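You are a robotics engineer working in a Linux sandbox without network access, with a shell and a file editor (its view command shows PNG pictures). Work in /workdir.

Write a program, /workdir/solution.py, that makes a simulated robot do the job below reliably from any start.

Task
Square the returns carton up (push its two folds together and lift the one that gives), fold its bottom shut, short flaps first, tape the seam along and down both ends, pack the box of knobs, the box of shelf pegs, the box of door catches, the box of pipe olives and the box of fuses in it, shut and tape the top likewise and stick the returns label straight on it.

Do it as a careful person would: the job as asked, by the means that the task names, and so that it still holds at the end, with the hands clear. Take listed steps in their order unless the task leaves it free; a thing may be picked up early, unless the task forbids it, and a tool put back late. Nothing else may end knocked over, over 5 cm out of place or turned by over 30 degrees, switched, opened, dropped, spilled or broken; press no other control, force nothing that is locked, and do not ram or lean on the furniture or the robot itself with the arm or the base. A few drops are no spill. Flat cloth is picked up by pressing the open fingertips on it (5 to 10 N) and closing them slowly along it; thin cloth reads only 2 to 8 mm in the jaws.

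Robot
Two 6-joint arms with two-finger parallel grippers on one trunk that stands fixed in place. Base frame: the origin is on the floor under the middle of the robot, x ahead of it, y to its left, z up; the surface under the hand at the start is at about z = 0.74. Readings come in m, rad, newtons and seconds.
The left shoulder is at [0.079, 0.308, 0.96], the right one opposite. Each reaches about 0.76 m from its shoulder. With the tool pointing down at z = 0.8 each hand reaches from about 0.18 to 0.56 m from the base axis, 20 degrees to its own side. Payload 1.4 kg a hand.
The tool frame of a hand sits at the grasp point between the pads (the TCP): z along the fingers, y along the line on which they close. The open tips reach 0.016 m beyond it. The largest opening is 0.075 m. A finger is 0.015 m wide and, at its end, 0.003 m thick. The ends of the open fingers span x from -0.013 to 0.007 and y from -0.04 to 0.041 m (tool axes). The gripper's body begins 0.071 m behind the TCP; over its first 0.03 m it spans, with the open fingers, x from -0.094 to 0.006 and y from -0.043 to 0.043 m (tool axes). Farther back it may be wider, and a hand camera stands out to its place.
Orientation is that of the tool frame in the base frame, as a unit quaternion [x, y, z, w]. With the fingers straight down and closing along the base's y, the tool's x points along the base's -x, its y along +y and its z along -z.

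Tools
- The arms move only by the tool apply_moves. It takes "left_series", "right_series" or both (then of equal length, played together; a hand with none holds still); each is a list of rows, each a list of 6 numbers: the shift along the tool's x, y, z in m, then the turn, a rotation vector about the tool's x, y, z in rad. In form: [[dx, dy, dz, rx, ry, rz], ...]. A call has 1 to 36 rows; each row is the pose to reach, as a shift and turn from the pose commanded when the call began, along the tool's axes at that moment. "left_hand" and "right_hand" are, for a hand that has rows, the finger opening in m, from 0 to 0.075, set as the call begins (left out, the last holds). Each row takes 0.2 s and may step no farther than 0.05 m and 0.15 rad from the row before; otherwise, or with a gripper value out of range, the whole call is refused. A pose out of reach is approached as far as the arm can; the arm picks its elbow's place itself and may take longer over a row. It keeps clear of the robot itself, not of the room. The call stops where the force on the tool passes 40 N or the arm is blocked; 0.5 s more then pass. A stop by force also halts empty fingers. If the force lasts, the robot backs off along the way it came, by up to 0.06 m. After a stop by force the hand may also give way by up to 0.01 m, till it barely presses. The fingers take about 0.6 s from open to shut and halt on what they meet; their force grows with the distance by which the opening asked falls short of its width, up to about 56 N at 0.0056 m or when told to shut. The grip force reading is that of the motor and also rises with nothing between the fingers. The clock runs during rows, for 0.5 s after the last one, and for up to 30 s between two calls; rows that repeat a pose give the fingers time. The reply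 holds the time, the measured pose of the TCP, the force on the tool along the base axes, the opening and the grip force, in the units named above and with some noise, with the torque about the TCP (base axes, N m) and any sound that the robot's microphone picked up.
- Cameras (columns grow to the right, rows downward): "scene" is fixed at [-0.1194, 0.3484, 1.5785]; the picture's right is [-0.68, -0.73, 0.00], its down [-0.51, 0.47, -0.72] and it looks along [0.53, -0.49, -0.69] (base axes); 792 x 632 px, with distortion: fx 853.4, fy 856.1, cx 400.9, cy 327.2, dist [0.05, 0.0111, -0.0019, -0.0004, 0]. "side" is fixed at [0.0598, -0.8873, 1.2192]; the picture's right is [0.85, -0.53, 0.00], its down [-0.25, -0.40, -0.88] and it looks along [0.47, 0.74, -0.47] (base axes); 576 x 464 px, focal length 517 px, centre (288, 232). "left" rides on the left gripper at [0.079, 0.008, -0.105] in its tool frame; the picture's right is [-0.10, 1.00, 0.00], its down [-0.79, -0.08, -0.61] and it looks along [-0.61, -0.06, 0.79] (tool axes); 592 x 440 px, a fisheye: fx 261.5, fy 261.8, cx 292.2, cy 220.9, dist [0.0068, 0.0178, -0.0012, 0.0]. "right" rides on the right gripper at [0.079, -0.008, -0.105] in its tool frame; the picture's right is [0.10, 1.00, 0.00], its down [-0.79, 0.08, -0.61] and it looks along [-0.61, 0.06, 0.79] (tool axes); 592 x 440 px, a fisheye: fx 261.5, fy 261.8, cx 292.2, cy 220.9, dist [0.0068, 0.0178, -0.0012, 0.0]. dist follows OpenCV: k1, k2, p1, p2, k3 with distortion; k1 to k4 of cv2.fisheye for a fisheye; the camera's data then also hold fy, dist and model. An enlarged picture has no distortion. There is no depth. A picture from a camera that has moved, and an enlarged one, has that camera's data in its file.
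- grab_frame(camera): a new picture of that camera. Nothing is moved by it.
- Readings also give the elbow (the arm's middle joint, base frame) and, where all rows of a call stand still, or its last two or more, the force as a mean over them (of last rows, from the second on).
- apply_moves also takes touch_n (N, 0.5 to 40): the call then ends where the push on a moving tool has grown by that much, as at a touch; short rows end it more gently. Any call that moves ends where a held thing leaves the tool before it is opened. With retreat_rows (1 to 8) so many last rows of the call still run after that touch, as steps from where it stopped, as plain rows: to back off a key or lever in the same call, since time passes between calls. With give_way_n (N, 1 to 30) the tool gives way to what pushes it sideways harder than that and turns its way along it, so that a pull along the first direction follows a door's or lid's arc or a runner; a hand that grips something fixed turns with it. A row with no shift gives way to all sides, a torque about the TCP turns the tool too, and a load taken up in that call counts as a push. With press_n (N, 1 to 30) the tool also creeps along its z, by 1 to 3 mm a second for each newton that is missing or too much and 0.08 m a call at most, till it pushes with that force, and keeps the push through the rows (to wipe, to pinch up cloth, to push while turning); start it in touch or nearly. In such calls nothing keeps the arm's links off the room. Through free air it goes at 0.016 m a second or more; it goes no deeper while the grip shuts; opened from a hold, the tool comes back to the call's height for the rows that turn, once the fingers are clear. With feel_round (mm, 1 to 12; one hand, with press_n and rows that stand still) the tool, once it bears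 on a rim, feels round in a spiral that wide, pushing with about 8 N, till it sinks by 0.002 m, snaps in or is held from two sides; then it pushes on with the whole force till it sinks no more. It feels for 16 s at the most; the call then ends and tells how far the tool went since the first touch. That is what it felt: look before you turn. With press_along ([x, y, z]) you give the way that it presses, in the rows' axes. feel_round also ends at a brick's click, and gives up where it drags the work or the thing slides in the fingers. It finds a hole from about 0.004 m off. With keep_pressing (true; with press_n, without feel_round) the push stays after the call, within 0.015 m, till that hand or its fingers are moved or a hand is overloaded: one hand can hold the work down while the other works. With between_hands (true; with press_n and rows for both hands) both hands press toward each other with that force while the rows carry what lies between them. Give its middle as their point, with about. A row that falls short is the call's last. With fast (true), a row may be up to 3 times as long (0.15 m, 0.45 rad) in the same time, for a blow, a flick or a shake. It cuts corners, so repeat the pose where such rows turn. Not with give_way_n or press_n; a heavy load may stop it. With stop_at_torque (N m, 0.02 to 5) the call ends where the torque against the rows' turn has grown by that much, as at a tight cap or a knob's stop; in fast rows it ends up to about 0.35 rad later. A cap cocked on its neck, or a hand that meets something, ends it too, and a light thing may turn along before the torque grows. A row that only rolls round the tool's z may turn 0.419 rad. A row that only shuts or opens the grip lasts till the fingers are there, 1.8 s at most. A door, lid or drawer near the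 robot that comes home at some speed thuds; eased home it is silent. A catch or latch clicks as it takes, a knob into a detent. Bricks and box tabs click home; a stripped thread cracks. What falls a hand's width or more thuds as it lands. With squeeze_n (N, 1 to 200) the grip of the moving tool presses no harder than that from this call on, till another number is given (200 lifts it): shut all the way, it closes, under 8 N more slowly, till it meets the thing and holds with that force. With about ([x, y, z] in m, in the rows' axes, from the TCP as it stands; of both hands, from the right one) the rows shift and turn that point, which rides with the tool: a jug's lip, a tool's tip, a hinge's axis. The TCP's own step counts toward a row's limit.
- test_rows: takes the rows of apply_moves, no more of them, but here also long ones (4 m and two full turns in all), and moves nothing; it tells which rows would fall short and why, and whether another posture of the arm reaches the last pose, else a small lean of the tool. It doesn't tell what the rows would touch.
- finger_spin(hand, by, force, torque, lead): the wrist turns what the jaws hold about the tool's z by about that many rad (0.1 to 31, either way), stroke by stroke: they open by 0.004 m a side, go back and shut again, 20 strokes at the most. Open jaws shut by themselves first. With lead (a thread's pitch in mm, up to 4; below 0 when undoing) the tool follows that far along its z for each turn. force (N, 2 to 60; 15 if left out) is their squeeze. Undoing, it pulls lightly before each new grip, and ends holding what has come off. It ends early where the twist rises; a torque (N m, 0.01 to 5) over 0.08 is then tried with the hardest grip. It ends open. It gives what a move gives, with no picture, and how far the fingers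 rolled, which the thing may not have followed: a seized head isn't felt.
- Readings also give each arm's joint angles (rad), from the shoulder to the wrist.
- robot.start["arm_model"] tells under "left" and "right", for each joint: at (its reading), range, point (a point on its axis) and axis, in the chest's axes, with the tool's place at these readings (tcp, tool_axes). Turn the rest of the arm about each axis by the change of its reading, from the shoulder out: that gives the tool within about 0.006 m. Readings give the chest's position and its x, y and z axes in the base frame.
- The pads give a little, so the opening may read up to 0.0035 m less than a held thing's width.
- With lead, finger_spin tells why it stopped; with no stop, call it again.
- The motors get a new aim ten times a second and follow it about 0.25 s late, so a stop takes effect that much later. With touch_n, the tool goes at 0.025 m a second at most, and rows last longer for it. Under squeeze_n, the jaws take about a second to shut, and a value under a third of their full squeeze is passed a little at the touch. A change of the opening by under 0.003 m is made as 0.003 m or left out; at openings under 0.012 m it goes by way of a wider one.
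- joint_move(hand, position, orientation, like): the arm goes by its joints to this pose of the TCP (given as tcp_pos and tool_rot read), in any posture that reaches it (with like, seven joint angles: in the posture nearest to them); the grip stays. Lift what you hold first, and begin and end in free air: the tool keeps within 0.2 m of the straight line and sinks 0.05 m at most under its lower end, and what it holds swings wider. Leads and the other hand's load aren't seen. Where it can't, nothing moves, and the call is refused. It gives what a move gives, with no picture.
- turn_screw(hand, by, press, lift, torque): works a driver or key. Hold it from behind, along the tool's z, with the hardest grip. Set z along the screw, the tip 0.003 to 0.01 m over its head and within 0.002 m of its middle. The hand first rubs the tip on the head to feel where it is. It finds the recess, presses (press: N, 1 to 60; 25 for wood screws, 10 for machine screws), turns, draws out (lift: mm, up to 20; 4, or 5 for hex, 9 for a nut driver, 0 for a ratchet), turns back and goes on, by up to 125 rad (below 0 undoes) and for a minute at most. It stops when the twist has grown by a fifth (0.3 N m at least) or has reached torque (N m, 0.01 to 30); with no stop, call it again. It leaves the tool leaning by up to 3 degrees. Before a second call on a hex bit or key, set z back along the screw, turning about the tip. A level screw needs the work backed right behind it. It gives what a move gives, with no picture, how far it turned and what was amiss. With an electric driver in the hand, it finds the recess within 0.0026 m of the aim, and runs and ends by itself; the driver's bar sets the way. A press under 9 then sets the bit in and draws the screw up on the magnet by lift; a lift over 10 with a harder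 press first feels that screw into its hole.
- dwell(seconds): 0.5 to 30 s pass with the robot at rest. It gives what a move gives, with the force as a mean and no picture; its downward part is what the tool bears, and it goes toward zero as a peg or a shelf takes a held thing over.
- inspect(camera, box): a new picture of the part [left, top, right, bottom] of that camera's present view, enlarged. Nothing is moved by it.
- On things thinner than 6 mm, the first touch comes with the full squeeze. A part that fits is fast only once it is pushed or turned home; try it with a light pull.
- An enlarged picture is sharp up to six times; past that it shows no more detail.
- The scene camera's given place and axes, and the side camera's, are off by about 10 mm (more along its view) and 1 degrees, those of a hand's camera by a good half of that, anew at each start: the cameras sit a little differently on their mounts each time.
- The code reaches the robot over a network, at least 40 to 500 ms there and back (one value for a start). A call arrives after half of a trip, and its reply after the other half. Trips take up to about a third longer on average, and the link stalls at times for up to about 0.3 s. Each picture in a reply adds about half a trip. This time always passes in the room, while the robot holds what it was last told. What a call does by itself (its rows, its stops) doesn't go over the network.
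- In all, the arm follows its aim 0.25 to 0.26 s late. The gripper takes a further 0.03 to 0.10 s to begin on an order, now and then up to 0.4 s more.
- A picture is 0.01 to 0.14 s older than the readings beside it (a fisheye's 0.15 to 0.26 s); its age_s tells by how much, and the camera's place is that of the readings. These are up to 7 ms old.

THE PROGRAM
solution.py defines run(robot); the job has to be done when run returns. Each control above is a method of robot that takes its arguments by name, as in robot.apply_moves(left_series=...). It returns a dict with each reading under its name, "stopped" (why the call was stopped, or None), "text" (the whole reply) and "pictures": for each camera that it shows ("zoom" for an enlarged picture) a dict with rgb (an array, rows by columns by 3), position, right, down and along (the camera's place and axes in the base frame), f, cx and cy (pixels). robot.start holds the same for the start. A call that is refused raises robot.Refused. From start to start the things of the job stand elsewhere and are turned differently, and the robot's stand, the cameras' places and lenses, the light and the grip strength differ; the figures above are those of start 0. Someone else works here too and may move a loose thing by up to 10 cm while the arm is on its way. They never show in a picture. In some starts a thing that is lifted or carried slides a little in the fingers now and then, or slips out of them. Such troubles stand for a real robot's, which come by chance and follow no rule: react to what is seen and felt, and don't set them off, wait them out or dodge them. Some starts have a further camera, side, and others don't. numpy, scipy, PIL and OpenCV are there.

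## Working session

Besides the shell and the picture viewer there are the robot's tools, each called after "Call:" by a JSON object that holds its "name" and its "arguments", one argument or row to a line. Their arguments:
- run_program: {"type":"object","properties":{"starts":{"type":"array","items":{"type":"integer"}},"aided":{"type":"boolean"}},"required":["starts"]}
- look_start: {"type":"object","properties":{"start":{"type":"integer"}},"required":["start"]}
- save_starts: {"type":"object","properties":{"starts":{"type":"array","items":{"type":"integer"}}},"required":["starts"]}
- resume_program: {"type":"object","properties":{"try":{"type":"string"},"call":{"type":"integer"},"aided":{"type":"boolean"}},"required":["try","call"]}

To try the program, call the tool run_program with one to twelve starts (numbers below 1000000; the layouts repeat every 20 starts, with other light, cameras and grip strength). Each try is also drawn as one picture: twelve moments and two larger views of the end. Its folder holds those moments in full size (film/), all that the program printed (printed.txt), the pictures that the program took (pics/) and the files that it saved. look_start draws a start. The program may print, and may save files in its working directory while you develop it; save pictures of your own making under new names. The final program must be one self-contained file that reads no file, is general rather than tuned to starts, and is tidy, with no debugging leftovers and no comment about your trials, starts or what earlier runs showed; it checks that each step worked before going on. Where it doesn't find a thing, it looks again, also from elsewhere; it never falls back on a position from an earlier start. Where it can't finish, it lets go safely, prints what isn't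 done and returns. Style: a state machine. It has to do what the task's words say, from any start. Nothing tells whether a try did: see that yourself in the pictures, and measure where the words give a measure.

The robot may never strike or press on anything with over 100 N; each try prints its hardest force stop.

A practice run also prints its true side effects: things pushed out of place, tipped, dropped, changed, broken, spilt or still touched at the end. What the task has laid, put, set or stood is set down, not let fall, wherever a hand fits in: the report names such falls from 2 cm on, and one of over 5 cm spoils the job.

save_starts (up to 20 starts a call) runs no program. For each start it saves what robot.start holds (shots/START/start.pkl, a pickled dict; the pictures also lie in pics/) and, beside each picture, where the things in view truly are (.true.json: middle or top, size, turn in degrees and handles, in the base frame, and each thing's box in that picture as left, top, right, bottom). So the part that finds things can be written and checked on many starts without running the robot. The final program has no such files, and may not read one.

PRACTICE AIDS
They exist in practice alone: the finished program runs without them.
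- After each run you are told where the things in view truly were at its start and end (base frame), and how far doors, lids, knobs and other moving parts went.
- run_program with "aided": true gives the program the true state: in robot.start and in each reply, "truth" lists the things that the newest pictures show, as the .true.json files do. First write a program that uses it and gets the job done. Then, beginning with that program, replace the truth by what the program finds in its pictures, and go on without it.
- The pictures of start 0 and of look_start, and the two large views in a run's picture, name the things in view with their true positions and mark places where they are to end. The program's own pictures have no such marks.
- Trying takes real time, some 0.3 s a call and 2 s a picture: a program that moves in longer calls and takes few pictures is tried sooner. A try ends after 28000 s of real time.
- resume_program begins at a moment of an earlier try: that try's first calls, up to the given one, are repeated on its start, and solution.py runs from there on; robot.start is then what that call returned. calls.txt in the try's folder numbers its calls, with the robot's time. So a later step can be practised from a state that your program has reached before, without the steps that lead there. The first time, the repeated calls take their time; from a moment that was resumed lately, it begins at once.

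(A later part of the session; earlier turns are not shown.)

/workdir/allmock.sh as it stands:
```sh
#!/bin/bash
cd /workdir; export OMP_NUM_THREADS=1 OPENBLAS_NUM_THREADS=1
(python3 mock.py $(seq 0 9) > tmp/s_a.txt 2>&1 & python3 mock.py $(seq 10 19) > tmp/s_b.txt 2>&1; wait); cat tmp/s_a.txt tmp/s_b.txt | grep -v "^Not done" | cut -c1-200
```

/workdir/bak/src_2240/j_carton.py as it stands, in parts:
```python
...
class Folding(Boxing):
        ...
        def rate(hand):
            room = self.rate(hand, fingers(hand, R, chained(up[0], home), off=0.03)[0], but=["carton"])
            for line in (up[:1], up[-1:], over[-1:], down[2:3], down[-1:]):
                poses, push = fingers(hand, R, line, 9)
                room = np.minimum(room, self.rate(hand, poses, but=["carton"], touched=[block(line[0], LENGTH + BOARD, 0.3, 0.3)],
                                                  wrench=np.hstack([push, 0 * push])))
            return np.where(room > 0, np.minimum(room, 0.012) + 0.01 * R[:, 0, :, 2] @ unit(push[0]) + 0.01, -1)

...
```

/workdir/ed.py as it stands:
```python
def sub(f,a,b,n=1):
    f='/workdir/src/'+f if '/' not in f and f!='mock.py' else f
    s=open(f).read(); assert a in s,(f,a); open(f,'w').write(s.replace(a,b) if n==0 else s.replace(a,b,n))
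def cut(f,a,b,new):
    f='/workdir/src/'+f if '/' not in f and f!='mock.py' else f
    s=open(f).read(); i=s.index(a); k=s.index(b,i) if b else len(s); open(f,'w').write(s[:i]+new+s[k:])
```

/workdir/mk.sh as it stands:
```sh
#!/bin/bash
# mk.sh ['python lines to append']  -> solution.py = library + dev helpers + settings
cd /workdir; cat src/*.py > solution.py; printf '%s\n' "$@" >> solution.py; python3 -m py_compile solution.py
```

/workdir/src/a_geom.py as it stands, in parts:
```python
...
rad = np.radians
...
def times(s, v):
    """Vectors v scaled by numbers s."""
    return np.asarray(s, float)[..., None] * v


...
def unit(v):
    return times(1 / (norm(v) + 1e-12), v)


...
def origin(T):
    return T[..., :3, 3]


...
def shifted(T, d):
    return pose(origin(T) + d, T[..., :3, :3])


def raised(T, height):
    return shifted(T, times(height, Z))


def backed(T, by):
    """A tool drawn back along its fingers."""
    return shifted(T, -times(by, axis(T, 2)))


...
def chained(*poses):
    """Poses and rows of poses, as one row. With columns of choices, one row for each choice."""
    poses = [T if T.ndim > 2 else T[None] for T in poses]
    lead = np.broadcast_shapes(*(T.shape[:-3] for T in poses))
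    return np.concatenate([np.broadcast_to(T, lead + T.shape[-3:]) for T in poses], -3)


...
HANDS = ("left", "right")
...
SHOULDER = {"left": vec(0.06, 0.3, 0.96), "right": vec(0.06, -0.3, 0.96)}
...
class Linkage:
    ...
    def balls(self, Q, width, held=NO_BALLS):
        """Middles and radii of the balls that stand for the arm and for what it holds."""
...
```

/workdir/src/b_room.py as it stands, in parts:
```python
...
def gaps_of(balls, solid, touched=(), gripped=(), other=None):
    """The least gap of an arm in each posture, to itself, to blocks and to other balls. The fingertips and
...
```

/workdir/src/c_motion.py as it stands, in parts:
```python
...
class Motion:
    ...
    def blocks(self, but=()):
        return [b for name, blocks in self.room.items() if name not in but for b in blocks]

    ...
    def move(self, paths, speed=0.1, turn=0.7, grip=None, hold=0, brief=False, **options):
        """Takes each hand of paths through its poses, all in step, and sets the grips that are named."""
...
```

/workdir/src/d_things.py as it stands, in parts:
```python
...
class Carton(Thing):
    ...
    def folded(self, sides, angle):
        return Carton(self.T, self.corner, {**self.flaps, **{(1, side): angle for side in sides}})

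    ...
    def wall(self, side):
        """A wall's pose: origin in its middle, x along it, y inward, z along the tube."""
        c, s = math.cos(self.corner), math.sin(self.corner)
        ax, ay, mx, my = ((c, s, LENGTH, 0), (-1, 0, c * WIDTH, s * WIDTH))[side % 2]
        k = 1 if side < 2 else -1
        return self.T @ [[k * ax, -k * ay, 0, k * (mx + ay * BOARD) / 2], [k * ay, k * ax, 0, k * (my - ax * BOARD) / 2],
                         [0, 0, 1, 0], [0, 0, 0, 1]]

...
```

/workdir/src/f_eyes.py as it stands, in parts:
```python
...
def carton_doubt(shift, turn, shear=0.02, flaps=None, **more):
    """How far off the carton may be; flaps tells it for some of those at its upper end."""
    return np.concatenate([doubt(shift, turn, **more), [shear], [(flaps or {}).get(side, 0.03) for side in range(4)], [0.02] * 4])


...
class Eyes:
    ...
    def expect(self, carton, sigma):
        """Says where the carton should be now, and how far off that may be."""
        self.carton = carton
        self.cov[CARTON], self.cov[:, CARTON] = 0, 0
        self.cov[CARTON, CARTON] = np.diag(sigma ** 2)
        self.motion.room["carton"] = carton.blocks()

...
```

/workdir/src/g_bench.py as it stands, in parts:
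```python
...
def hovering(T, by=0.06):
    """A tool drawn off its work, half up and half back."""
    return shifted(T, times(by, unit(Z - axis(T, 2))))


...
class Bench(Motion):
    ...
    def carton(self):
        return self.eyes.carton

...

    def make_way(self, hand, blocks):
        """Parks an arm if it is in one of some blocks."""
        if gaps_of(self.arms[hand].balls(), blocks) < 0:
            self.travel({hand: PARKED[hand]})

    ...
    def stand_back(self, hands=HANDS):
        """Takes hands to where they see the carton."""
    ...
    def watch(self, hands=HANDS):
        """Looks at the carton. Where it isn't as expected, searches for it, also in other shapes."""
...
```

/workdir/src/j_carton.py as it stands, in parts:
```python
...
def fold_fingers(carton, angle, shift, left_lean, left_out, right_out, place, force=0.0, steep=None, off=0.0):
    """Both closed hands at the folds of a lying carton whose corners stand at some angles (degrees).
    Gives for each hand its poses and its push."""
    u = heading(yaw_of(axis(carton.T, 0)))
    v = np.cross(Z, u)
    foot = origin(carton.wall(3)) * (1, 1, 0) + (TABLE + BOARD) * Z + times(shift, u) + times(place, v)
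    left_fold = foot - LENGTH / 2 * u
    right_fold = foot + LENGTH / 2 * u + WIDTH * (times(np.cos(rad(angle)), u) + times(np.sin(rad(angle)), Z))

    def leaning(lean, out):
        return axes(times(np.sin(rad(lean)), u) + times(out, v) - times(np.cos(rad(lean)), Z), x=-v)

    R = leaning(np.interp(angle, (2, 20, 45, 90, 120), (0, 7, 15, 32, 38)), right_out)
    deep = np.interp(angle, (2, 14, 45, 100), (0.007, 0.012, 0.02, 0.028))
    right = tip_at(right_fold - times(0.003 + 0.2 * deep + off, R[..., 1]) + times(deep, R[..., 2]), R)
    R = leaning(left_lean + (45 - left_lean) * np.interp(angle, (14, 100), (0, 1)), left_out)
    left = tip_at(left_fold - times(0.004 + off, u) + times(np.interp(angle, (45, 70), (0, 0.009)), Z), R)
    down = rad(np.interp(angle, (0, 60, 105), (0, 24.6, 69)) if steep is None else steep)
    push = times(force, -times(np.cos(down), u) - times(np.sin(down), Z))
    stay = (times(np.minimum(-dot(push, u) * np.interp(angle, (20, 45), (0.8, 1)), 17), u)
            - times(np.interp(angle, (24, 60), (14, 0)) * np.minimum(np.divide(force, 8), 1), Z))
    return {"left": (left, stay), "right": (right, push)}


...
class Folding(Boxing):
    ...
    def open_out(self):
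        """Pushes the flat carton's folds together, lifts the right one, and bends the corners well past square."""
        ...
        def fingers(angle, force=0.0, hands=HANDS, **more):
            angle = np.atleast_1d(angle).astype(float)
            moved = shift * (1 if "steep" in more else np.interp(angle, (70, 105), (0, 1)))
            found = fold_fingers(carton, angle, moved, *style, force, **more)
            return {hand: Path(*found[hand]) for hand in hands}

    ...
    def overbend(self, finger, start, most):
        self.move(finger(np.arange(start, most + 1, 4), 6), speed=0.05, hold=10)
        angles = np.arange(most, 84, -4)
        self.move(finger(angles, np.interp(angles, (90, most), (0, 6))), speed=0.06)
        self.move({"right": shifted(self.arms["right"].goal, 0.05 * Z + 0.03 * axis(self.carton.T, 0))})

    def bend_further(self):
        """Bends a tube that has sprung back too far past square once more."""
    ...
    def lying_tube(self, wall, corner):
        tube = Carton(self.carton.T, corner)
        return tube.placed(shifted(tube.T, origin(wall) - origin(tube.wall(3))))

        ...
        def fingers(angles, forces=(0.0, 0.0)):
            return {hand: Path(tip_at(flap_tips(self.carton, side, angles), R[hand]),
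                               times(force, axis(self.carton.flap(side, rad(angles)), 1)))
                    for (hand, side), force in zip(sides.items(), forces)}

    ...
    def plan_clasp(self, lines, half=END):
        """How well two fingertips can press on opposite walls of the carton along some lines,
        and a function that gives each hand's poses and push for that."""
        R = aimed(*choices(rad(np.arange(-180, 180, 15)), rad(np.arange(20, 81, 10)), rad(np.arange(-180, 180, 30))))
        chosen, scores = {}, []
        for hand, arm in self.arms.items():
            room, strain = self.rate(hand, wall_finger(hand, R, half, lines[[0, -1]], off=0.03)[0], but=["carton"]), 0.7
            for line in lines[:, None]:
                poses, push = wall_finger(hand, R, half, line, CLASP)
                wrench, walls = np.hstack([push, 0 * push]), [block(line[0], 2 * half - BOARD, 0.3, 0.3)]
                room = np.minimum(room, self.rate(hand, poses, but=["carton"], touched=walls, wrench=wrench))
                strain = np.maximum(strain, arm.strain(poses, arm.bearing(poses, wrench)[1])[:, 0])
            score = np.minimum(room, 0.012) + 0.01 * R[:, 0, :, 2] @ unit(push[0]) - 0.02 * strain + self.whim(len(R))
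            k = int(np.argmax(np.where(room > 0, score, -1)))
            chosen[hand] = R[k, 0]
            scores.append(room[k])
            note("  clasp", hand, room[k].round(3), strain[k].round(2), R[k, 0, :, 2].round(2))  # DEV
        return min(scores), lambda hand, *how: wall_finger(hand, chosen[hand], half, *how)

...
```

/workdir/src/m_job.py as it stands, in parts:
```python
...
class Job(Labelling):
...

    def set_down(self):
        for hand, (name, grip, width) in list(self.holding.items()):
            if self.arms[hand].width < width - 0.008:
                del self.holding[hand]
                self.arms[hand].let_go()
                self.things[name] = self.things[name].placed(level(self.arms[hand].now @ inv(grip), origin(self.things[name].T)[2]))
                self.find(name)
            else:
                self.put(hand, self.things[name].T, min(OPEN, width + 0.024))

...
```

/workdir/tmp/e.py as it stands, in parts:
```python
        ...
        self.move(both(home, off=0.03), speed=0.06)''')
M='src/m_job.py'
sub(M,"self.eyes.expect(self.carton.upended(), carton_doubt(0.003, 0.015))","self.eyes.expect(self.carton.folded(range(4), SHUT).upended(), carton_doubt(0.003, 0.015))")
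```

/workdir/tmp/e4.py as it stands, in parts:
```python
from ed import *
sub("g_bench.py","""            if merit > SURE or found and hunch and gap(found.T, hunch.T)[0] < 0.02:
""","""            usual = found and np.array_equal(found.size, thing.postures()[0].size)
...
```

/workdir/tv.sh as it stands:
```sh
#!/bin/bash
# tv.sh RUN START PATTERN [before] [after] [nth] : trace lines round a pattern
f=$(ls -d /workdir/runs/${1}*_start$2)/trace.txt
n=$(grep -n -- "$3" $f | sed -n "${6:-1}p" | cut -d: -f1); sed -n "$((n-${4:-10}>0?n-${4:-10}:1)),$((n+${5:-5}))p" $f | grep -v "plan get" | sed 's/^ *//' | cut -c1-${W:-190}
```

```bash
cd /workdir && sed -n '/def open_out/,/def centre/p' src/j_carton.py; S='s/share \([0-9.]*\).* p \[\(.*\)\] wall.*yaw \(.*\) up/\1 [\2] yaw \3/'; awk '/^=== SQUARE/{f=1} /^=== BOTTOM_SHORT/{f=0} f' runs/062_start128/trace.txt | head -48 | sed "$S" | sed 's/^ *//' | cut -c1-200
```

```text
    def open_out(self):
        """Pushes the flat carton's folds together, lifts the right one, and bends the corners well past square."""
        shift, style = self.plan_squaring()

        def fingers(angle, force=0.0, hands=HANDS, **more):
            angle = np.atleast_1d(angle).astype(float)
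            moved = shift * (1 if "steep" in more else np.interp(angle, (70, 105), (0, 1)))
            found = fold_fingers(carton, angle, moved, *style, force, **more)
            return {hand: Path(*found[hand]) for hand in hands}

        def follow(angles):
            self.move(fingers(angles, np.minimum(FOLD_PUSH, 5 / np.sin(rad(np.minimum(angles, 65))))), speed=0.05, turn=0.4)
            for hand in HANDS:
                if norm(self.off_course(hand)) > 0.06:
                    raise Trouble(f"the {hand} finger has lost its fold")

        def span():
            return norm(at(self.arms["left"].now, TIP) - at(self.arms["right"].now, TIP))

        carton = self.carton
        start = max(deg(carton.corner), 2)
        self.travel({hand: raised(path.poses[0], 0.05) for hand, path in fingers(start, off=0.014).items()}, dict.fromkeys(HANDS, 0))
        self.confirm_carton()
        carton = self.carton
        self.move({hand: raised(path.poses, vec(0.03, 0.005)) for hand, path in fingers(start, off=0.014).items()})
        self.settle(*HANDS)
        self.move({hand: raised(path.poses, -0.002) for hand, path in fingers(start, off=0.01).items()}, speed=0.05)
        self.move(fingers(start, 3), speed=0.05)
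        flat = span()
        for most in (HARD_PUSH, HARD_PUSH + 3, HARD_PUSH + 6) if start < 10 else ():
            follow(np.linspace(2, 12, 5))
            self.move(fingers(vec(15, 18, 21, 24, 27), vec(18, most - 4, most, most - 5, 12)), speed=0.15, brief=True)
            follow(np.linspace(30, 42, 5))
            note("  span", round(flat, 4), round(span(), 4))  # DEV
            if span() < flat - 0.008:
                break
        else:
            if start < 10:
                raise Trouble("neither fold gives")
        follow(np.linspace(max(start, 45 * (start < 10)), 105, 20))
        left, u = self.arms["left"].now, axis(carton.T, 0)
        self.move({"left": chained(shifted(left, 0.02 * (Z - u)), shifted(left, 0.14 * Z - 0.1 * u))})
        self.overbend(lambda angles, force: fingers(angles, force, ["right"], steep=75), 105, 137)
        return shifted(carton.wall(3), shift * u)

    def overbend(self, finger, start, most):
        self.move(finger(np.arange(start, most + 1, 4), 6), speed=0.05, hold=10)
        angles = np.arange(most, 84, -4)
        self.move(finger(angles, np.interp(angles, (90, most), (0, 6))), speed=0.06)
        self.move({"right": shifted(self.arms["right"].goal, 0.05 * Z + 0.03 * axis(self.carton.T, 0))})

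    def bend_further(self):
        """Bends a tube that has sprung back too far past square once more."""
        carton, (_, style) = self.carton, self.plan_squaring()
        start = deg(carton.corner)

        def finger(angles, force, off=0.0):
            return {"right": Path(*fold_fingers(carton, np.atleast_1d(angles), 0, *style, force, 75, off)["right"])}

        self.approach("right", hovering(finger(start, 0, 0.012)["right"].poses, 0.05), 0)
        self.move(finger(start, 0, 0.012))
        self.overbend(finger, start, 141)
        return carton.wall(3)

    def lying_tube(self, wall, corner):
        tube = Carton(self.carton.T, corner)
        return tube.placed(shifted(tube.T, origin(wall) - origin(tube.wall(3))))

    def shapes(self):
        carton = self.carton
        if self.state <= State.SQUARE:
            return [carton, *(self.lying_tube(carton.wall(3), rad(corner)) for corner in (2, 16, 32, 50, 68, 85))]
        rolls = (0, 1, 2, -1) if self.state is State.TURN else (0, 1) if self.state < State.BOTTOM_TAPE else ()
        return [carton, *(carton.placed(level(carton.T, TABLE) @ pose(R=rot(X, k * SHUT))).grounded() for k in rolls)]

    def square(self):
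        wall = self.open_out() if self.carton.corner < rad(45) else self.bend_further()
        self.eyes.expect(self.lying_tube(wall, rad(85)), carton_doubt(0.012, 0.06, 0.08))
        self.stand_back()
        self.watch()
        if self.carton.corner < rad(78):
            raise Trouble("the carton isn't square")

    def tipping(self, tilt, low, high):
        """The lying tube's poses as it is tipped onto its far end by some angles (degrees) and carried to the site."""
        edge = vec(0, -WIDTH / 2 - BOARD, -HINGE[1] - FLAP)
        start = lying(*at(self.carton.T, edge)[:2], TABLE, yaw_of(axis(self.carton.T, 0)))
        s = np.clip((tilt - low) / (high - low), 0, 1)
        foot = raised(between(start, self.site @ pose(edge * Y), s), np.interp(s, (0, 0.2, 0.8, 1), (0, 0.015, 0.015, 0)))
        return foot @ pose(R=rot(X, rad(90 - tilt))) @ pose(-edge)

    def standing(self, grip, tilt, low, high):
        """The tool's poses on the uppermost flap as the tube is tipped. It turns only from low to high."""
        flap = inv(self.carton.T) @ self.carton.flap(1, self.carton.flaps[1, 1])
        turned, placed = (self.tipping(t, low, high) @ flap @ grip for t in (np.clip(tilt, low, high), tilt))
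        return pose(origin(placed), turned[..., :3, :3])

    def plan_standing(self):
        grips, cost = flap_pinches(1, np.arange(-60, 61, 10))
        plans = []
        for hand, low, high in [(hand, low, high) for hand in HANDS for low in (15, 28, 38) for high in (70, 80)]:
            room = 1
            for tilt in (0, low, (low + high) / 2, high, 90):
                poses = self.standing(grips, np.array([tilt], float), low, high)
                solid, flap = apart(self.carton.placed(self.tipping(tilt, low, high)), 1)
                poses = chained(backed(poses, 0.04), poses) if tilt in (0, 90) else poses
                room = np.minimum(room, self.rate(hand, poses, 0.04, ["carton"], solid, gripped=flap))
            score = np.minimum(room, 0.015) - 1.5 * cost + 0.0001 * (high - low) - 0.005 * (low > 30) + self.whim(len(cost))
            plans.append((score.max(), hand, grips[np.argmax(score), 0], low, high))
        return plans[best(np.array([plan[0] for plan in plans]) + 0.006, "stand the carton up")][1:]

    def stand(self):
        """Stands the tube on its top flaps, by its uppermost bottom flap. That is pinched for the middle part
        of the way; before and after, it lies loosely between the fingers."""
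        hand, grip, low, high = self.plan_standing()
        note("  stand", hand, low, high, origin(grip).round(3), axis(grip, 2).round(2))  # DEV

        def poses(*tilts):
            return self.standing(grip, np.hstack(tilts).astype(float), low, high)

        tilts = np.linspace(0, 90, 7)
        self.approach(hand, chained(backed(poses(0), 0.045), poses(tilts)), 0.06,
                      sweep=[hull(T) for T in self.tipping(tilts, low, high)])
        self.confirm_carton()
        self.move({hand: chained(backed(poses(0), 0.03), poses(0))}, speed=0.08)
        self.move({hand: poses(3)}, speed=0.03, grip={hand: 0.022 if low < 30 else 0.03})
        self.move({hand: poses(np.linspace(3, low, 6))}, speed=0.06, grip={hand: 0}, squeeze_n=10)
        self.pinch(hand)
        self.arms[hand].take(CARTON_WEIGHT, at(inv(poses(low)[0]), origin(self.tipping(low, low, high))))
        self.move({hand: poses(np.linspace(low, high, 11)[1:-1])}, turn=0.5)
        self.arms[hand].let_go()
        self.move({hand: poses(high)}, speed=0.04)
        self.move({hand: poses(np.linspace(high, 90, 6))}, speed=0.06, grip={hand: 0.024})
        self.move({hand: backed(poses(90), 0.045)}, speed=0.06, grip={hand: 0.06})
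        upright = Carton(self.tipping(90, low, high), self.carton.corner)
        self.eyes.expect(upright, carton_doubt(0.012, 0.08, 0.06, dict.fromkeys(LONG, 0.1)))
        self.stand_back()
        self.watch()
        if not self.on_end():
            raise Trouble("the carton hasn't stayed on end")

    def on_end(self):
        return axis(self.carton.T, 2)[2] > 0.9

    def pinch(self, hand):
        self.grip({hand: 0}, squeeze_n=40)
        if not 0.0009 < self.arms[hand].width < 0.008:
            raise Trouble(f"the {hand} hand has missed the flap")

    def plan_pinch(self, side, cartons, why):
        """The hand and the grip that can follow a flap through some states of the carton."""
        grips, cost = flap_pinches(side, np.arange(-90, 91, 10))
        plans = []
        for hand in HANDS:
            room = 1
            for carton in cartons:
                poses = carton.flap(side, carton.flaps[1, side]) @ grips
                solid, flap = apart(carton, side)
                poses, width = (chained(backed(poses, 0.045), poses), 0.04) if carton is cartons[0] else (poses, 0)
                room = np.minimum(room, self.rate(hand, poses, width, ["carton"], solid + self.load(), gripped=flap))
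            score = np.minimum(room, 0.015) - cost
            plans.append((score.max() + 0.006, hand, grips[np.argmax(score), 0]))
        plan = max(plans, key=lambda plan: plan[0])
        note("  pinch", why, side, plan[1], round(plan[0], 4), origin(plan[2]).round(3), axis(plan[2], 2).round(2))  # DEV
        return plan

    def take_flap(self, hand, side, grip, later, sweep=()):
        """Pinches a flap, with the other arm clear of the poses that are to follow."""
        def pinching():
            return self.carton.flap(side, self.carton.flaps[1, side]) @ grip

        self.approach(hand, chained(backed(pinching(), 0.045), later), 0.05, sweep=sweep)
        self.confirm_carton()
        self.move({hand: chained(backed(pinching(), 0.03), pinching())}, speed=0.08)
        self.pinch(hand)

    def centre(self):
=== SQUARE call 91 t=150.8 real 325
plan square the carton: 0.0176 (37 of 144)
squaring 0.1 [15] [0.5] [0.1] [-0.025] 0.02 0.012
[92] t=156.5 l p=[499,0,808] e=[2,2,0] a=1 F=[-4,3,0] w=14 r p=[513,-452,810] e=[2,-1,1] a=0 F=[-6,1,0] w=18
see watch [96] sc+si+le+ri 0.96 [ 0.533 -0.229  0.746] yaw -89.0 0.00 corner 2 flaps [0, 0, -1, 0] TRUE [0.531, -0.146, 0.742] yaw -89.0 tilt 0 bw=178
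[97] t=160.6 l p=[498,-2,763] e=[1,1,1] a=1 F=[-1,0,1] w=0 r p=[512,-452,764] e=[0,0,0] a=0 F=[1,0,2] w=0
[98] t=161.8 l p=[497,-5,755] e=[0,2,0] a=0 F=[-2,4,1] w=0 r p=[511,-449,757] e=[-1,-1,0] a=0 F=[-3,1,2] w=0
[99] t=163.5 l p=[496,-11,754] e=[-1,6,-3] a=1 F=[-3,5,6] w=0 r p=[508,-424,754] e=[-3,15,-5] a=3 F=[5,-3,-1] w=0
[100] t=166.3 l p=[496,-12,754] e=[-1,4,-3] a=1 F=[0,13,13] w=0 r p=[508,-423,774] e=[-3,12,-10] a=3 F=[1,-13,-1] w=0
[101] t=169.0 l p=[496,-11,754] e=[-1,5,-3] a=2 F=[2,9,12] w=0 r p=[508,-411,814] e=[-3,10,-8] a=3 F=[0,-11,3] w=0
[102] t=171.3 l p=[496,-8,754] e=[-1,6,-3] a=2 F=[2,6,6] w=0 r p=[511,-389,851] e=[0,9,-5] a=2 F=[-1,-7,2] w=0
span 0.4088 0.3905
[103] t=174.9 l p=[499,-46,751] e=[0,64,-12] a=8 F=[1,0,1] w=0 r p=[512,-343,919] e=[0,-9,17] a=1 F=[0,-2,0] w=0 | stopped: stopped in row 15 (left hand): the force on the tool passed its limit at 40 
!!! TROUBLE SQUARE stopped in row 15 (left hand): the force on the tool passed its limit at 40 N (the readings are from after the stop)
[106] t=178.1 l p=[500,-49,752] e=[1,1,0] a=0 F=[0,1,0] w=0 r p=[511,-346,918] e=[-1,-3,1] a=1 F=[-2,-1,0] w=0
[107] t=179.6 l p=[500,-49,752] e=[1,1,0] a=0 F=[-1,0,1] w=0
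[108] t=181.2 l p=[494,-37,789] e=[-6,12,-23] a=4 F=[0,1,-3] w=0
[109] t=184.0 l p=[451,-32,899] e=[1,4,-5] a=1 F=[2,-1,0] w=0 r p=[498,-298,915] e=[0,-9,-1] a=2 F=[2,-2,2] w=0 | heard: thud
see watch [113] sc+si+le+ri 0.31 [ 0.509 -0.242  0.745] yaw -90.6 0.00 corner 3 flaps [5, -9, 4, 3] TRUE [0.51, -0.11, 0.742] yaw -92.0 tilt 0 lw=67 rw=67 bw=113
see seek [115] sc+si+le+ri 0.89 [ 0.51  -0.14   0.822] yaw -91.6 0.00 corner 67 flaps [0, 1, 1, -2] TRUE [0.51, -0.11, 0.742] yaw -92.0 tilt 0 lw=67 rw=67 bw=113
=== SQUARE call 115 t=184.0 real 432
plan square the carton: 0.0172 (39 of 144)
squaring 0.12 [15] [0.5] [0.1] [-0.025] 0.026 0.012
[116] t=197.9 l p=[432,52,980] e=[5,0,1] a=0 F=[2,-1,1] w=0
[117] t=200.3 r p=[480,-303,951] e=[1,0,0] a=0 F=[-3,-2,-1] w=0
[118] t=201.8 r p=[480,-309,898] e=[-1,3,-4] a=0 F=[-3,0,0] w=0
[119] t=210.1 r p=[491,-109,798] e=[0,0,0] a=0 F=[-3,-2,2] w=0
[120] t=213.7 r p=[482,-102,782] e=[28,31,-62] a=11 F=[2,1,1] w=0
[121] t=220.1 r p=[481,-253,907] e=[-2,0,-2] a=0 F=[4,2,1] w=0
[122] t=221.6 r p=[486,-280,955] e=[5,3,-3] a=1 F=[-3,-1,-1] w=0
[123] t=226.1 l p=[428,77,982] e=[0,0,-3] a=1 F=[1,-1,0] w=0 r p=[472,-199,989] e=[-1,1,2] a=0 F=[-1,0,0] w=0
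see watch [127] sc+si+le+ri 0.29 [ 0.506 -0.126  0.827] yaw -92.4 -0.00 corner 76 flaps [1, -1, 2, 1] TRUE [0.507, -0.107, 0.742] yaw -93.0 tilt 0 bw=170 rw=10 lw=10
see seek [129] sc+si+le+ri 0.97 [ 0.504 -0.188  0.759] yaw -92.4 0.00 corner 11 flaps [0, -1, 0, -1] TRUE [0.507, -0.107, 0.742] yaw -93.0 tilt 0 bw=170 rw=10 lw=10
!!! TROUBLE SQUARE the carton isn't square
[130] t=235.3 l p=[427,78,982] e=[-1,0,-1] a=0 F=[-1,0,-1] w=0 r p=[473,-199,986] e=[-1,1,-3] a=0 F=[2,-1,0] w=0
[131] t=236.8 l p=[427,78,982] e=[-1,0,-1] a=0 F=[0,0,0] w=0
[132] t=239.1 l p=[457,85,959] e=[1,1,-1] a=0 F=[-3,1,0] w=0 r p=[461,-252,926] e=[-2,2,0] a=0 F=[1,1,1] w=0
see watch [136] sc+si+le+ri 0.99 [ 0.504 -0.189  0.759] yaw -92.5 0.00 corner 10 flaps [2, -2, 0, -1] TRUE [0.507, -0.107, 0.742] yaw -93.0 tilt 0 bw=170 rw=10 lw=10
=== CLEAR call 136 t=239.1 real 557
site [ 0.42 -0.15  0.74] -54.0 0.002
site [ 0.448 -0.155  0.74 ] -54.0 0.0
shuttle shelf pegs by right lean 28 skew 0 to [0.31  0.24  0.755] -90.0
[137] t=245.5 r p=[312,-403,836] e=[4,1,1] a=0 F=[1,0,1] w=72
see confirm shelf pegs [140] sc+si+ri share 0.80 m 0.91 n 66 0.69/1.00 p [ 0.308 -0.422  0.754] yaw 89.9 TRUE [0.306, -0.422, 0.755] -90.0 0
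[141] t=248.4 r p=[308,-412,806] e=[0,0,1] a=0 F=[2,0,0] w=72
[142] t=249.9 r p=[307,-420,766] e=[-1,2,0] a=0 F=[0,1,2] w=72
[143] t=251.1 r p=[307,-423,765] e=[-1,-1,-2] a=0 F=[0,0,1] w=72
[144] t=254.4 r p=[307,-423,764] e=[-1,-1,-2] a=1 F=[0,1,2] w=44/14
```

```bash
cd /workdir && cat > tmp/e8.py <<'E'
from ed import *
sub("j_carton.py","times(np.interp(angle, (45, 70), (0, 0.009)), Z), R)","times(np.interp(angle, (45, 75), (0, 0.016)), Z), R)")
cut("j_carton.py","""        self.overbend(lambda angles, force""","    def lying_tube(",'''        most = 137 + 2 * min(self.tries[self.state], 3)
        self.move(fingers(np.arange(105, most + 1, 2), 6, ["right"], steep=75), speed=0.05, hold=10)
        angles = np.arange(most, 84, -4)
        self.move(fingers(angles, np.interp(angles, (90, most), (0, 6)), ["right"], steep=75), speed=0.06)
        self.move({"right": shifted(self.arms["right"].goal, 0.05 * Z + 0.03 * u)})
        return shifted(carton.wall(3), shift * u)

''')
sub("j_carton.py","""else np.interp(angle, (70, 105), (0, 1)))
            found""","""else np.interp(angle, (max(start, 70), 105), (0, 1)))
            found""")
sub("j_carton.py","""        wall = self.open_out() if self.carton.corner < rad(45) else self.bend_further()
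        self.eyes.expect(self.lying_tube(wall, rad(85)), carton_doubt(0.012, 0.06, 0.08))
        self.stand_back()
        self.watch()
""","""        if self.carton.corner < rad(78):
            self.eyes.expect(self.lying_tube(self.open_out(), rad(85)), carton_doubt(0.012, 0.06, 0.08))
            self.stand_back()
            self.watch()
""")
E
./py tmp/e8.py; sed -n '/def crease/,/def plan_clasp/p' src/j_carton.py;  S='s/share \([0-9.]*\).* p \[\(.*\)\] wall.*yaw \(.*\) up/\1 [\2] yaw \3/'; W=190 ./tv.sh 062 106 "don't stay folded" 16 2 | sed "$S"; W=190 ./tv.sh 062 134 "TROUBLE TOP_SHORT" 12 4 | sed "$S"
```

```text
    def crease(self, side):
        """Pinches a flap and turns it in, so that its crease gives."""
        start = self.carton.flaps[1, side]
        for angle in rad([[45], [58, 45]][side % 2]):
            score, hand, grip = self.plan_pinch(side, [self.carton.folded([side], a) for a in np.linspace(start, angle, 3)], "crease")
            if score > 0.004:
                break
        best(np.array([score]), "fold a flap")
        rest, (down, twist) = 0.43 * angle, [(4, 0.3), (5, 0.45)][side % 2]
        self.take_flap(hand, side, grip, self.carton.flap(side, np.linspace(start, angle, 3)) @ grip)
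        hinge = axis(self.carton.hinge(side), 0)
        poses = self.carton.flap(side, np.linspace(self.carton.flaps[1, side], angle, 12)[1:]) @ grip
        self.move({hand: Path(poses, -down * Z, NOWHERE, -twist * hinge)}, speed=0.05, turn=0.45, hold=3)
        loose = self.carton.flap(side, rest) @ grip
        self.move({hand: loose}, speed=0.06, grip={hand: 0.05})
        self.move({hand: backed(loose, 0.045)})
        self.eyes.expect(self.carton.folded([side], rest), carton_doubt(0.008, 0.06, 0.05, {side: 0.15}))
        self.watch()

    def plan_push(self, sides, angles):
        """For each hand, the tool axes with which its fingertip can push its flap through some angles."""
        carton, found = self.carton, {}
        R = aimed(*choices(rad(np.arange(-180, 180, 20)), rad(np.arange(10, 61, 10)), rad(np.arange(-180, 180, 30))))
        for hand, side in sides.items():
            poses = tip_at(flap_tips(carton, side, angles), R)
            room = self.rate(hand, backed(poses[:, :1], 0.05))
            for i, angle in enumerate(angles):
                bent = carton.folded(sides.values(), rad(angle + 8)).blocks()
                room = np.minimum(room, self.rate(hand, poses[:, i:i + 1], but=["carton"], touched=bent + self.load()))
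            score = np.minimum(room, 0.015) + 0.004 * np.minimum(R[:, 0, :, 2] @ axis(carton.wall(side), 1), 0.5)
            keep = np.argsort(-score)[:120:2]
            arm = self.arms[hand]
            found[hand] = R[keep, 0], score[keep], arm.balls(arm.linkage.inverse(poses[keep])[0], 0)
        (left, left_score, (P, radii)), (right, right_score, other) = found["left"], found["right"]
        room = np.array([off_balls(middles, radii, *other).min(-1) for middles in P])
        score = np.minimum(np.minimum.outer(left_score, right_score), room - 0.006) + 0.2 * np.add.outer(left_score, right_score)
        i, j = np.unravel_index(np.argmax(score), score.shape)
        return score[i, j], {"left": left[i], "right": right[j]}

    def push_pair(self, pair, most, rest):
        """Pushes two opposite flaps in together, to some angle (degrees), and lets them spring back."""
        start = deg(min(self.carton.flaps[1, side] for side in pair)) - 12
        sides = dict(zip(HANDS, sorted(pair, key=lambda side: -origin(self.carton.wall(side))[1])))
        score, R = self.plan_push(sides, np.linspace(start, min(most, 135), 4))
        best(np.array([score + 0.004]), "push two flaps in")

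        def fingers(angles, forces=(0.0, 0.0)):
            return {hand: Path(tip_at(flap_tips(self.carton, side, angles), R[hand]),
                               times(force, axis(self.carton.flap(side, rad(angles)), 1)))
                    for (hand, side), force in zip(sides.items(), forces)}

        def reached():
            _, y, z = np.transpose([at(inv(self.carton.hinge(side)) @ self.arms[hand].now, TIP) for hand, side in sides.items()])
            note("    tips", (deg(np.arctan2(y, z)) + 3.5).round(), np.hypot(y, z).round(3))  # DEV
            return deg(np.arctan2(y, z)) + 3.5

        self.travel({hand: backed(path.poses[0], 0.045) for hand, path in fingers(vec(start)).items()}, dict.fromkeys(HANDS, 0))
        self.confirm_carton()
        self.move(fingers(vec(start)))
        aim, angle, forces = start, np.full(2, start), np.full(2, 4.0)
        for _ in range(12):
            before, angle = angle, reached()
            stalled = (aim == most) & (angle < before + 2) & ((angle > most - 10) | (forces > 9))
            if np.all((angle > most - 4) | stalled):
                break
            forces = np.clip(forces + 10 * rad(aim - angle - 4), 2, 10)
            angles = np.linspace(min(max(angle.min(), aim - 10), most), min(most, angle.min() + 30), 7)[1:]
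            self.move(fingers(angles, forces), speed=0.09)
            aim = angles[-1]
        self.move(fingers(vec(aim), forces), hold=6)
        reached()  # DEV
        back = np.linspace(aim, rest - 25, 12)
        self.move(fingers(back, [np.interp(back, (rest, aim), (0, 2))] * 2))
        self.move({hand: hovering(self.arms[hand].goal, 0.05) for hand in HANDS}, speed=0.15)
        self.eyes.expect(self.carton.folded(pair, rad(rest)), carton_doubt(0.008, 0.06, 0.05, dict.fromkeys(pair, 0.1)))
        self.stand_back()
        self.watch()

    def least(self, pair):
        return deg(min(self.carton.flaps[1, side] for side in pair))

    def fold_short(self):
        """Folds the short flaps so far past shut that they stay level."""
        self.centre()
        for side in SHORT:
            if self.least([side]) < 12:
                self.crease(side)
        for most in (149, 160):
            if self.least(SHORT) < 84:
                self.push_pair(SHORT, most, 0.59 * most)
        if self.least(SHORT) < 80:
            raise Trouble("the short flaps don't stay down")

    def fold_long(self):
        """Folds the long flaps so far that one hand can hold both down."""
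        self.centre()
        for side in LONG:
            if self.least([side]) < 12:
                self.crease(side)
        if self.least(LONG) < 44:
            self.push_pair(LONG, 92, 52)
        if self.least(LONG) < 40:
            raise Trouble("the long flaps don't stay folded")

    def plan_clasp(self, lines, half=END):
[232] t=328.1 l p=[490,-92,966] e=[20,9,11] a=5 F=[7,0,3] w=0 r p=[416,-139,958] e=[0,0,3] a=1 F=[-1,-1,4] w=0
tips [55. 74.] [0.051 0.068]
[233] t=329.4 l p=[491,-88,947] e=[23,13,3] a=5 F=[2,2,4] w=0 r p=[419,-137,947] e=[1,1,3] a=1 F=[-2,0,4] w=0
tips [75. 83.] [0.039 0.068]
[234] t=330.5 l p=[469,-85,899] e=[1,17,-38] a=7 F=[0,1,1] w=0 r p=[421,-136,942] e=[2,2,5] a=1 F=[0,0,5] w=0
tips [128.  87.] [0.066 0.07 ]
[235] t=332.0 l p=[471,-89,902] e=[3,13,-34] a=6 F=[3,-1,0] w=0 r p=[421,-137,941] e=[2,0,4] a=1 F=[0,0,5] w=0
tips [125.  88.] [0.065 0.068]
[236] t=334.0 l p=[470,-89,902] e=[3,13,-34] a=6 F=[3,-1,-1] w=0 r p=[420,-137,941] e=[2,0,4] a=1 F=[0,-1,4] w=0
tips [124.  88.] [0.065 0.068]
[237] t=335.6 l p=[503,-80,999] e=[2,0,4] a=1 F=[-4,2,-2] w=0 r p=[387,-160,999] e=[1,-1,3] a=0 F=[2,1,0] w=0
[238] t=336.7 l p=[498,-57,1031] e=[1,-1,-8] a=1 F=[-1,0,-1] w=0 r p=[362,-167,1039] e=[0,1,0] a=0 F=[1,-1,-2] w=0
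[239] t=338.4 l p=[468,25,983] e=[2,-2,3] a=1 F=[-1,0,1] w=0 r p=[290,-206,1065] e=[1,-1,-1] a=0 F=[0,0,-2] w=0
see watch [242] sc+le+ri 0.27 [ 0.444 -0.136  0.877] yaw -55.8 1.00 corner 87 flaps [95, 46, 89, 62] TRUE [0.329, -0.209, 0
see seek [243] sc+le+ri 0.77 [ 0.4   -0.163  0.877] yaw -55.4 1.00 corner 88 flaps [95, 52, 90, 45] TRUE [0.329, -0.209, 0.
see unfold [243] sc+le+ri 0.90 [ 0.4   -0.163  0.877] yaw -55.4 1.00 corner 88 flaps [95, 29, 90, 45] TRUE [0.329, -0.209, 
!!! TROUBLE BOTTOM_LONG the long flaps don't stay folded
[244] t=346.4 l p=[469,24,983] e=[1,0,0] a=0 F=[-5,1,-1] w=0 r p=[290,-207,1066] e=[0,-1,1] a=0 F=[0,1,0] w=0
[245] t=347.6 l p=[469,24,984] e=[1,0,0] a=0 F=[-3,1,-1] w=0
tips [69. 70.] [0.068 0.066]
[747] t=943.8 l p=[418,-96,833] e=[-7,10,-13] a=3 F=[-1,2,2] w=0 r p=[490,-212,839] e=[-6,-5,-8] a=2 F=[-1,-1,3] w=0
tips [115. 106.] [0.056 0.068]
[748] t=945.0 l p=[415,-92,806] e=[0,1,-2] a=1 F=[2,-4,2] w=0 r p=[505,-221,808] e=[-1,0,-1] a=0 F=[-5,0,2] w=0
tips [138. 136.] [0.067 0.067]
[749] t=946.0 l p=[417,-95,811] e=[16,-20,19] a=6 F=[4,-5,3] w=0 r p=[520,-237,795] e=[0,1,2] a=1 F=[-5,2,1] w=0
tips [131. 158.] [0.067 0.065]
[750] t=947.4 l p=[411,-90,811] e=[11,-15,19] a=4 F=[6,-8,6] w=0 r p=[516,-233,794] e=[-4,5,1] a=1 F=[-5,2,0] w=0
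tips [136. 154.] [0.061 0.068]
[751] t=948.5 l p=[407,-85,810] e=[6,-10,18] a=3 F=[6,-9,9] w=0 r p=[512,-229,794] e=[-8,10,1] a=2 F=[-7,4,3] w=0
tips [141. 150.] [0.057 0.071]
[752] t=949.8 l p=[417,-96,820] e=[16,-21,28] a=7 F=[1,-2,1] w=0 r p=[507,-223,795] e=[-14,16,2] a=4 F=[0,1,1] w=0 | stopped: stopped in row 1 (left hand): the arm was blocked (hand on somet
!!! TROUBLE TOP_SHORT stopped in row 1 (left hand): the arm was blocked (hand on something outside)
[755] t=952.2 l p=[416,-94,816] e=[2,-2,1] a=0 F=[0,0,2] w=0 r p=[505,-219,795] e=[-2,3,0] a=1 F=[1,1,1] w=0
[756] t=953.4 l p=[416,-94,816] e=[2,-2,1] a=0 F=[0,0,0] w=0
[757] t=954.8 l p=[416,-94,871] e=[0,0,-5] a=1 F=[-1,0,-3] w=0
[758] t=956.0 r p=[503,-235,843] e=[-3,5,2] a=1 F=[-4,2,0] w=0
```

```bash
cd /workdir; SEED=1 ./allmock.sh | grep -v "packed, taped"; grep -l sweep tmp/mock/*/trace.txt; grep -h "!!!" tmp/mock/*/trace.txt | sort | uniq -c | sort -rn | head -20; SEED=2 ./allmock.sh | grep -v "packed, taped"; grep -l sweep tmp/mock/*/trace.txt; grep "!!!" tmp/mock/*/trace.txt | sort | uniq -c | sort -rn | head -20
```

```text
   mem 381
   mem 382
   mem 382
   mem 397
      1 tmp/mock/4/trace.txt:!!! limit left [-0.83  0.98  0.23  1.48  0.24 -0.05]
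      1 tmp/mock/4/trace.txt:!!! REACH left -0.11 travel 701
      1 tmp/mock/4/trace.txt:!!! REACH left -0.11 push_pair 2555
      1 tmp/mock/3/trace.txt:!!! limit left [-0.79  1.13  0.23  1.47  0.19  0.11]
      1 tmp/mock/3/trace.txt:!!! REACH left -0.14 push_pair 2555
      1 tmp/mock/3/trace.txt:!!! REACH left -0.11 travel 701
      1 tmp/mock/1/trace.txt:!!! limit left [-0.61  0.96  0.23  1.56  0.45  0.1 ]
      1 tmp/mock/1/trace.txt:!!! REACH left -0.11 travel 701
      1 tmp/mock/1/trace.txt:!!! REACH left -0.11 push_pair 2555
```

```bash
cd /workdir && cat > tmp/e9.py <<'E'
from ed import *
sub("g_bench.py","""    def make_way(self, hand, blocks):""","""    def retreat(self, hands):
        \"\"\"Draws some hands off their work, each the way that is the freest.\"\"\"
        paths = {}
        for arm in map(self.arms.get, hands):
            T, home = arm.goal, unit((SHOULDER[arm.hand] - origin(arm.goal)) * (1, 1, 0))
            ways = chained(hovering(T), backed(T, 0.05), raised(T, 0.06), shifted(T, 0.04 * (Z + home)), raised(T, 0.02))[:, None]
            paths[arm.hand] = ways[np.argmax(np.minimum(self.rate(arm.hand, ways, arm.width, held=arm.held), 0.02))]
        if paths:
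            self.move(paths, speed=0.12)

    def make_way(self, hand, blocks):""")
sub("j_carton.py","""        self.move({hand: hovering(self.arms[hand].goal, 0.05) for hand in HANDS}, speed=0.15)
        self.eyes.expect(self.carton.folded(pair, rad(rest)), carton_doubt(0.008, 0.06, 0.05, dict.fromkeys(pair, 0.1)))
""","""        self.eyes.expect(self.carton.folded(pair, rad(rest)), carton_doubt(0.008, 0.06, 0.05, dict.fromkeys(pair, 0.1)))
        self.retreat(HANDS)
""")
cut("m_job.py","""        for hand, arm in self.arms.items():
            if gaps_of(arm.balls(), self.blocks()) < 0.02:""","""    def set_down(""","""        self.retreat([hand for hand, arm in self.arms.items() if gaps_of(arm.balls(), self.blocks()) < 0.02])

""")
E
./py tmp/e9.py; SEED=2 ./py mock.py 3 4 && grep "!!!" tmp/mock/{3,4}/trace.txt; ./mk.sh "TRIES=3"; rm -rf bak/src_063; cp -r src bak/src_063
```

```text
3 The carton is packed, taped and labelled.
4 The carton is packed, taped and labelled.
```

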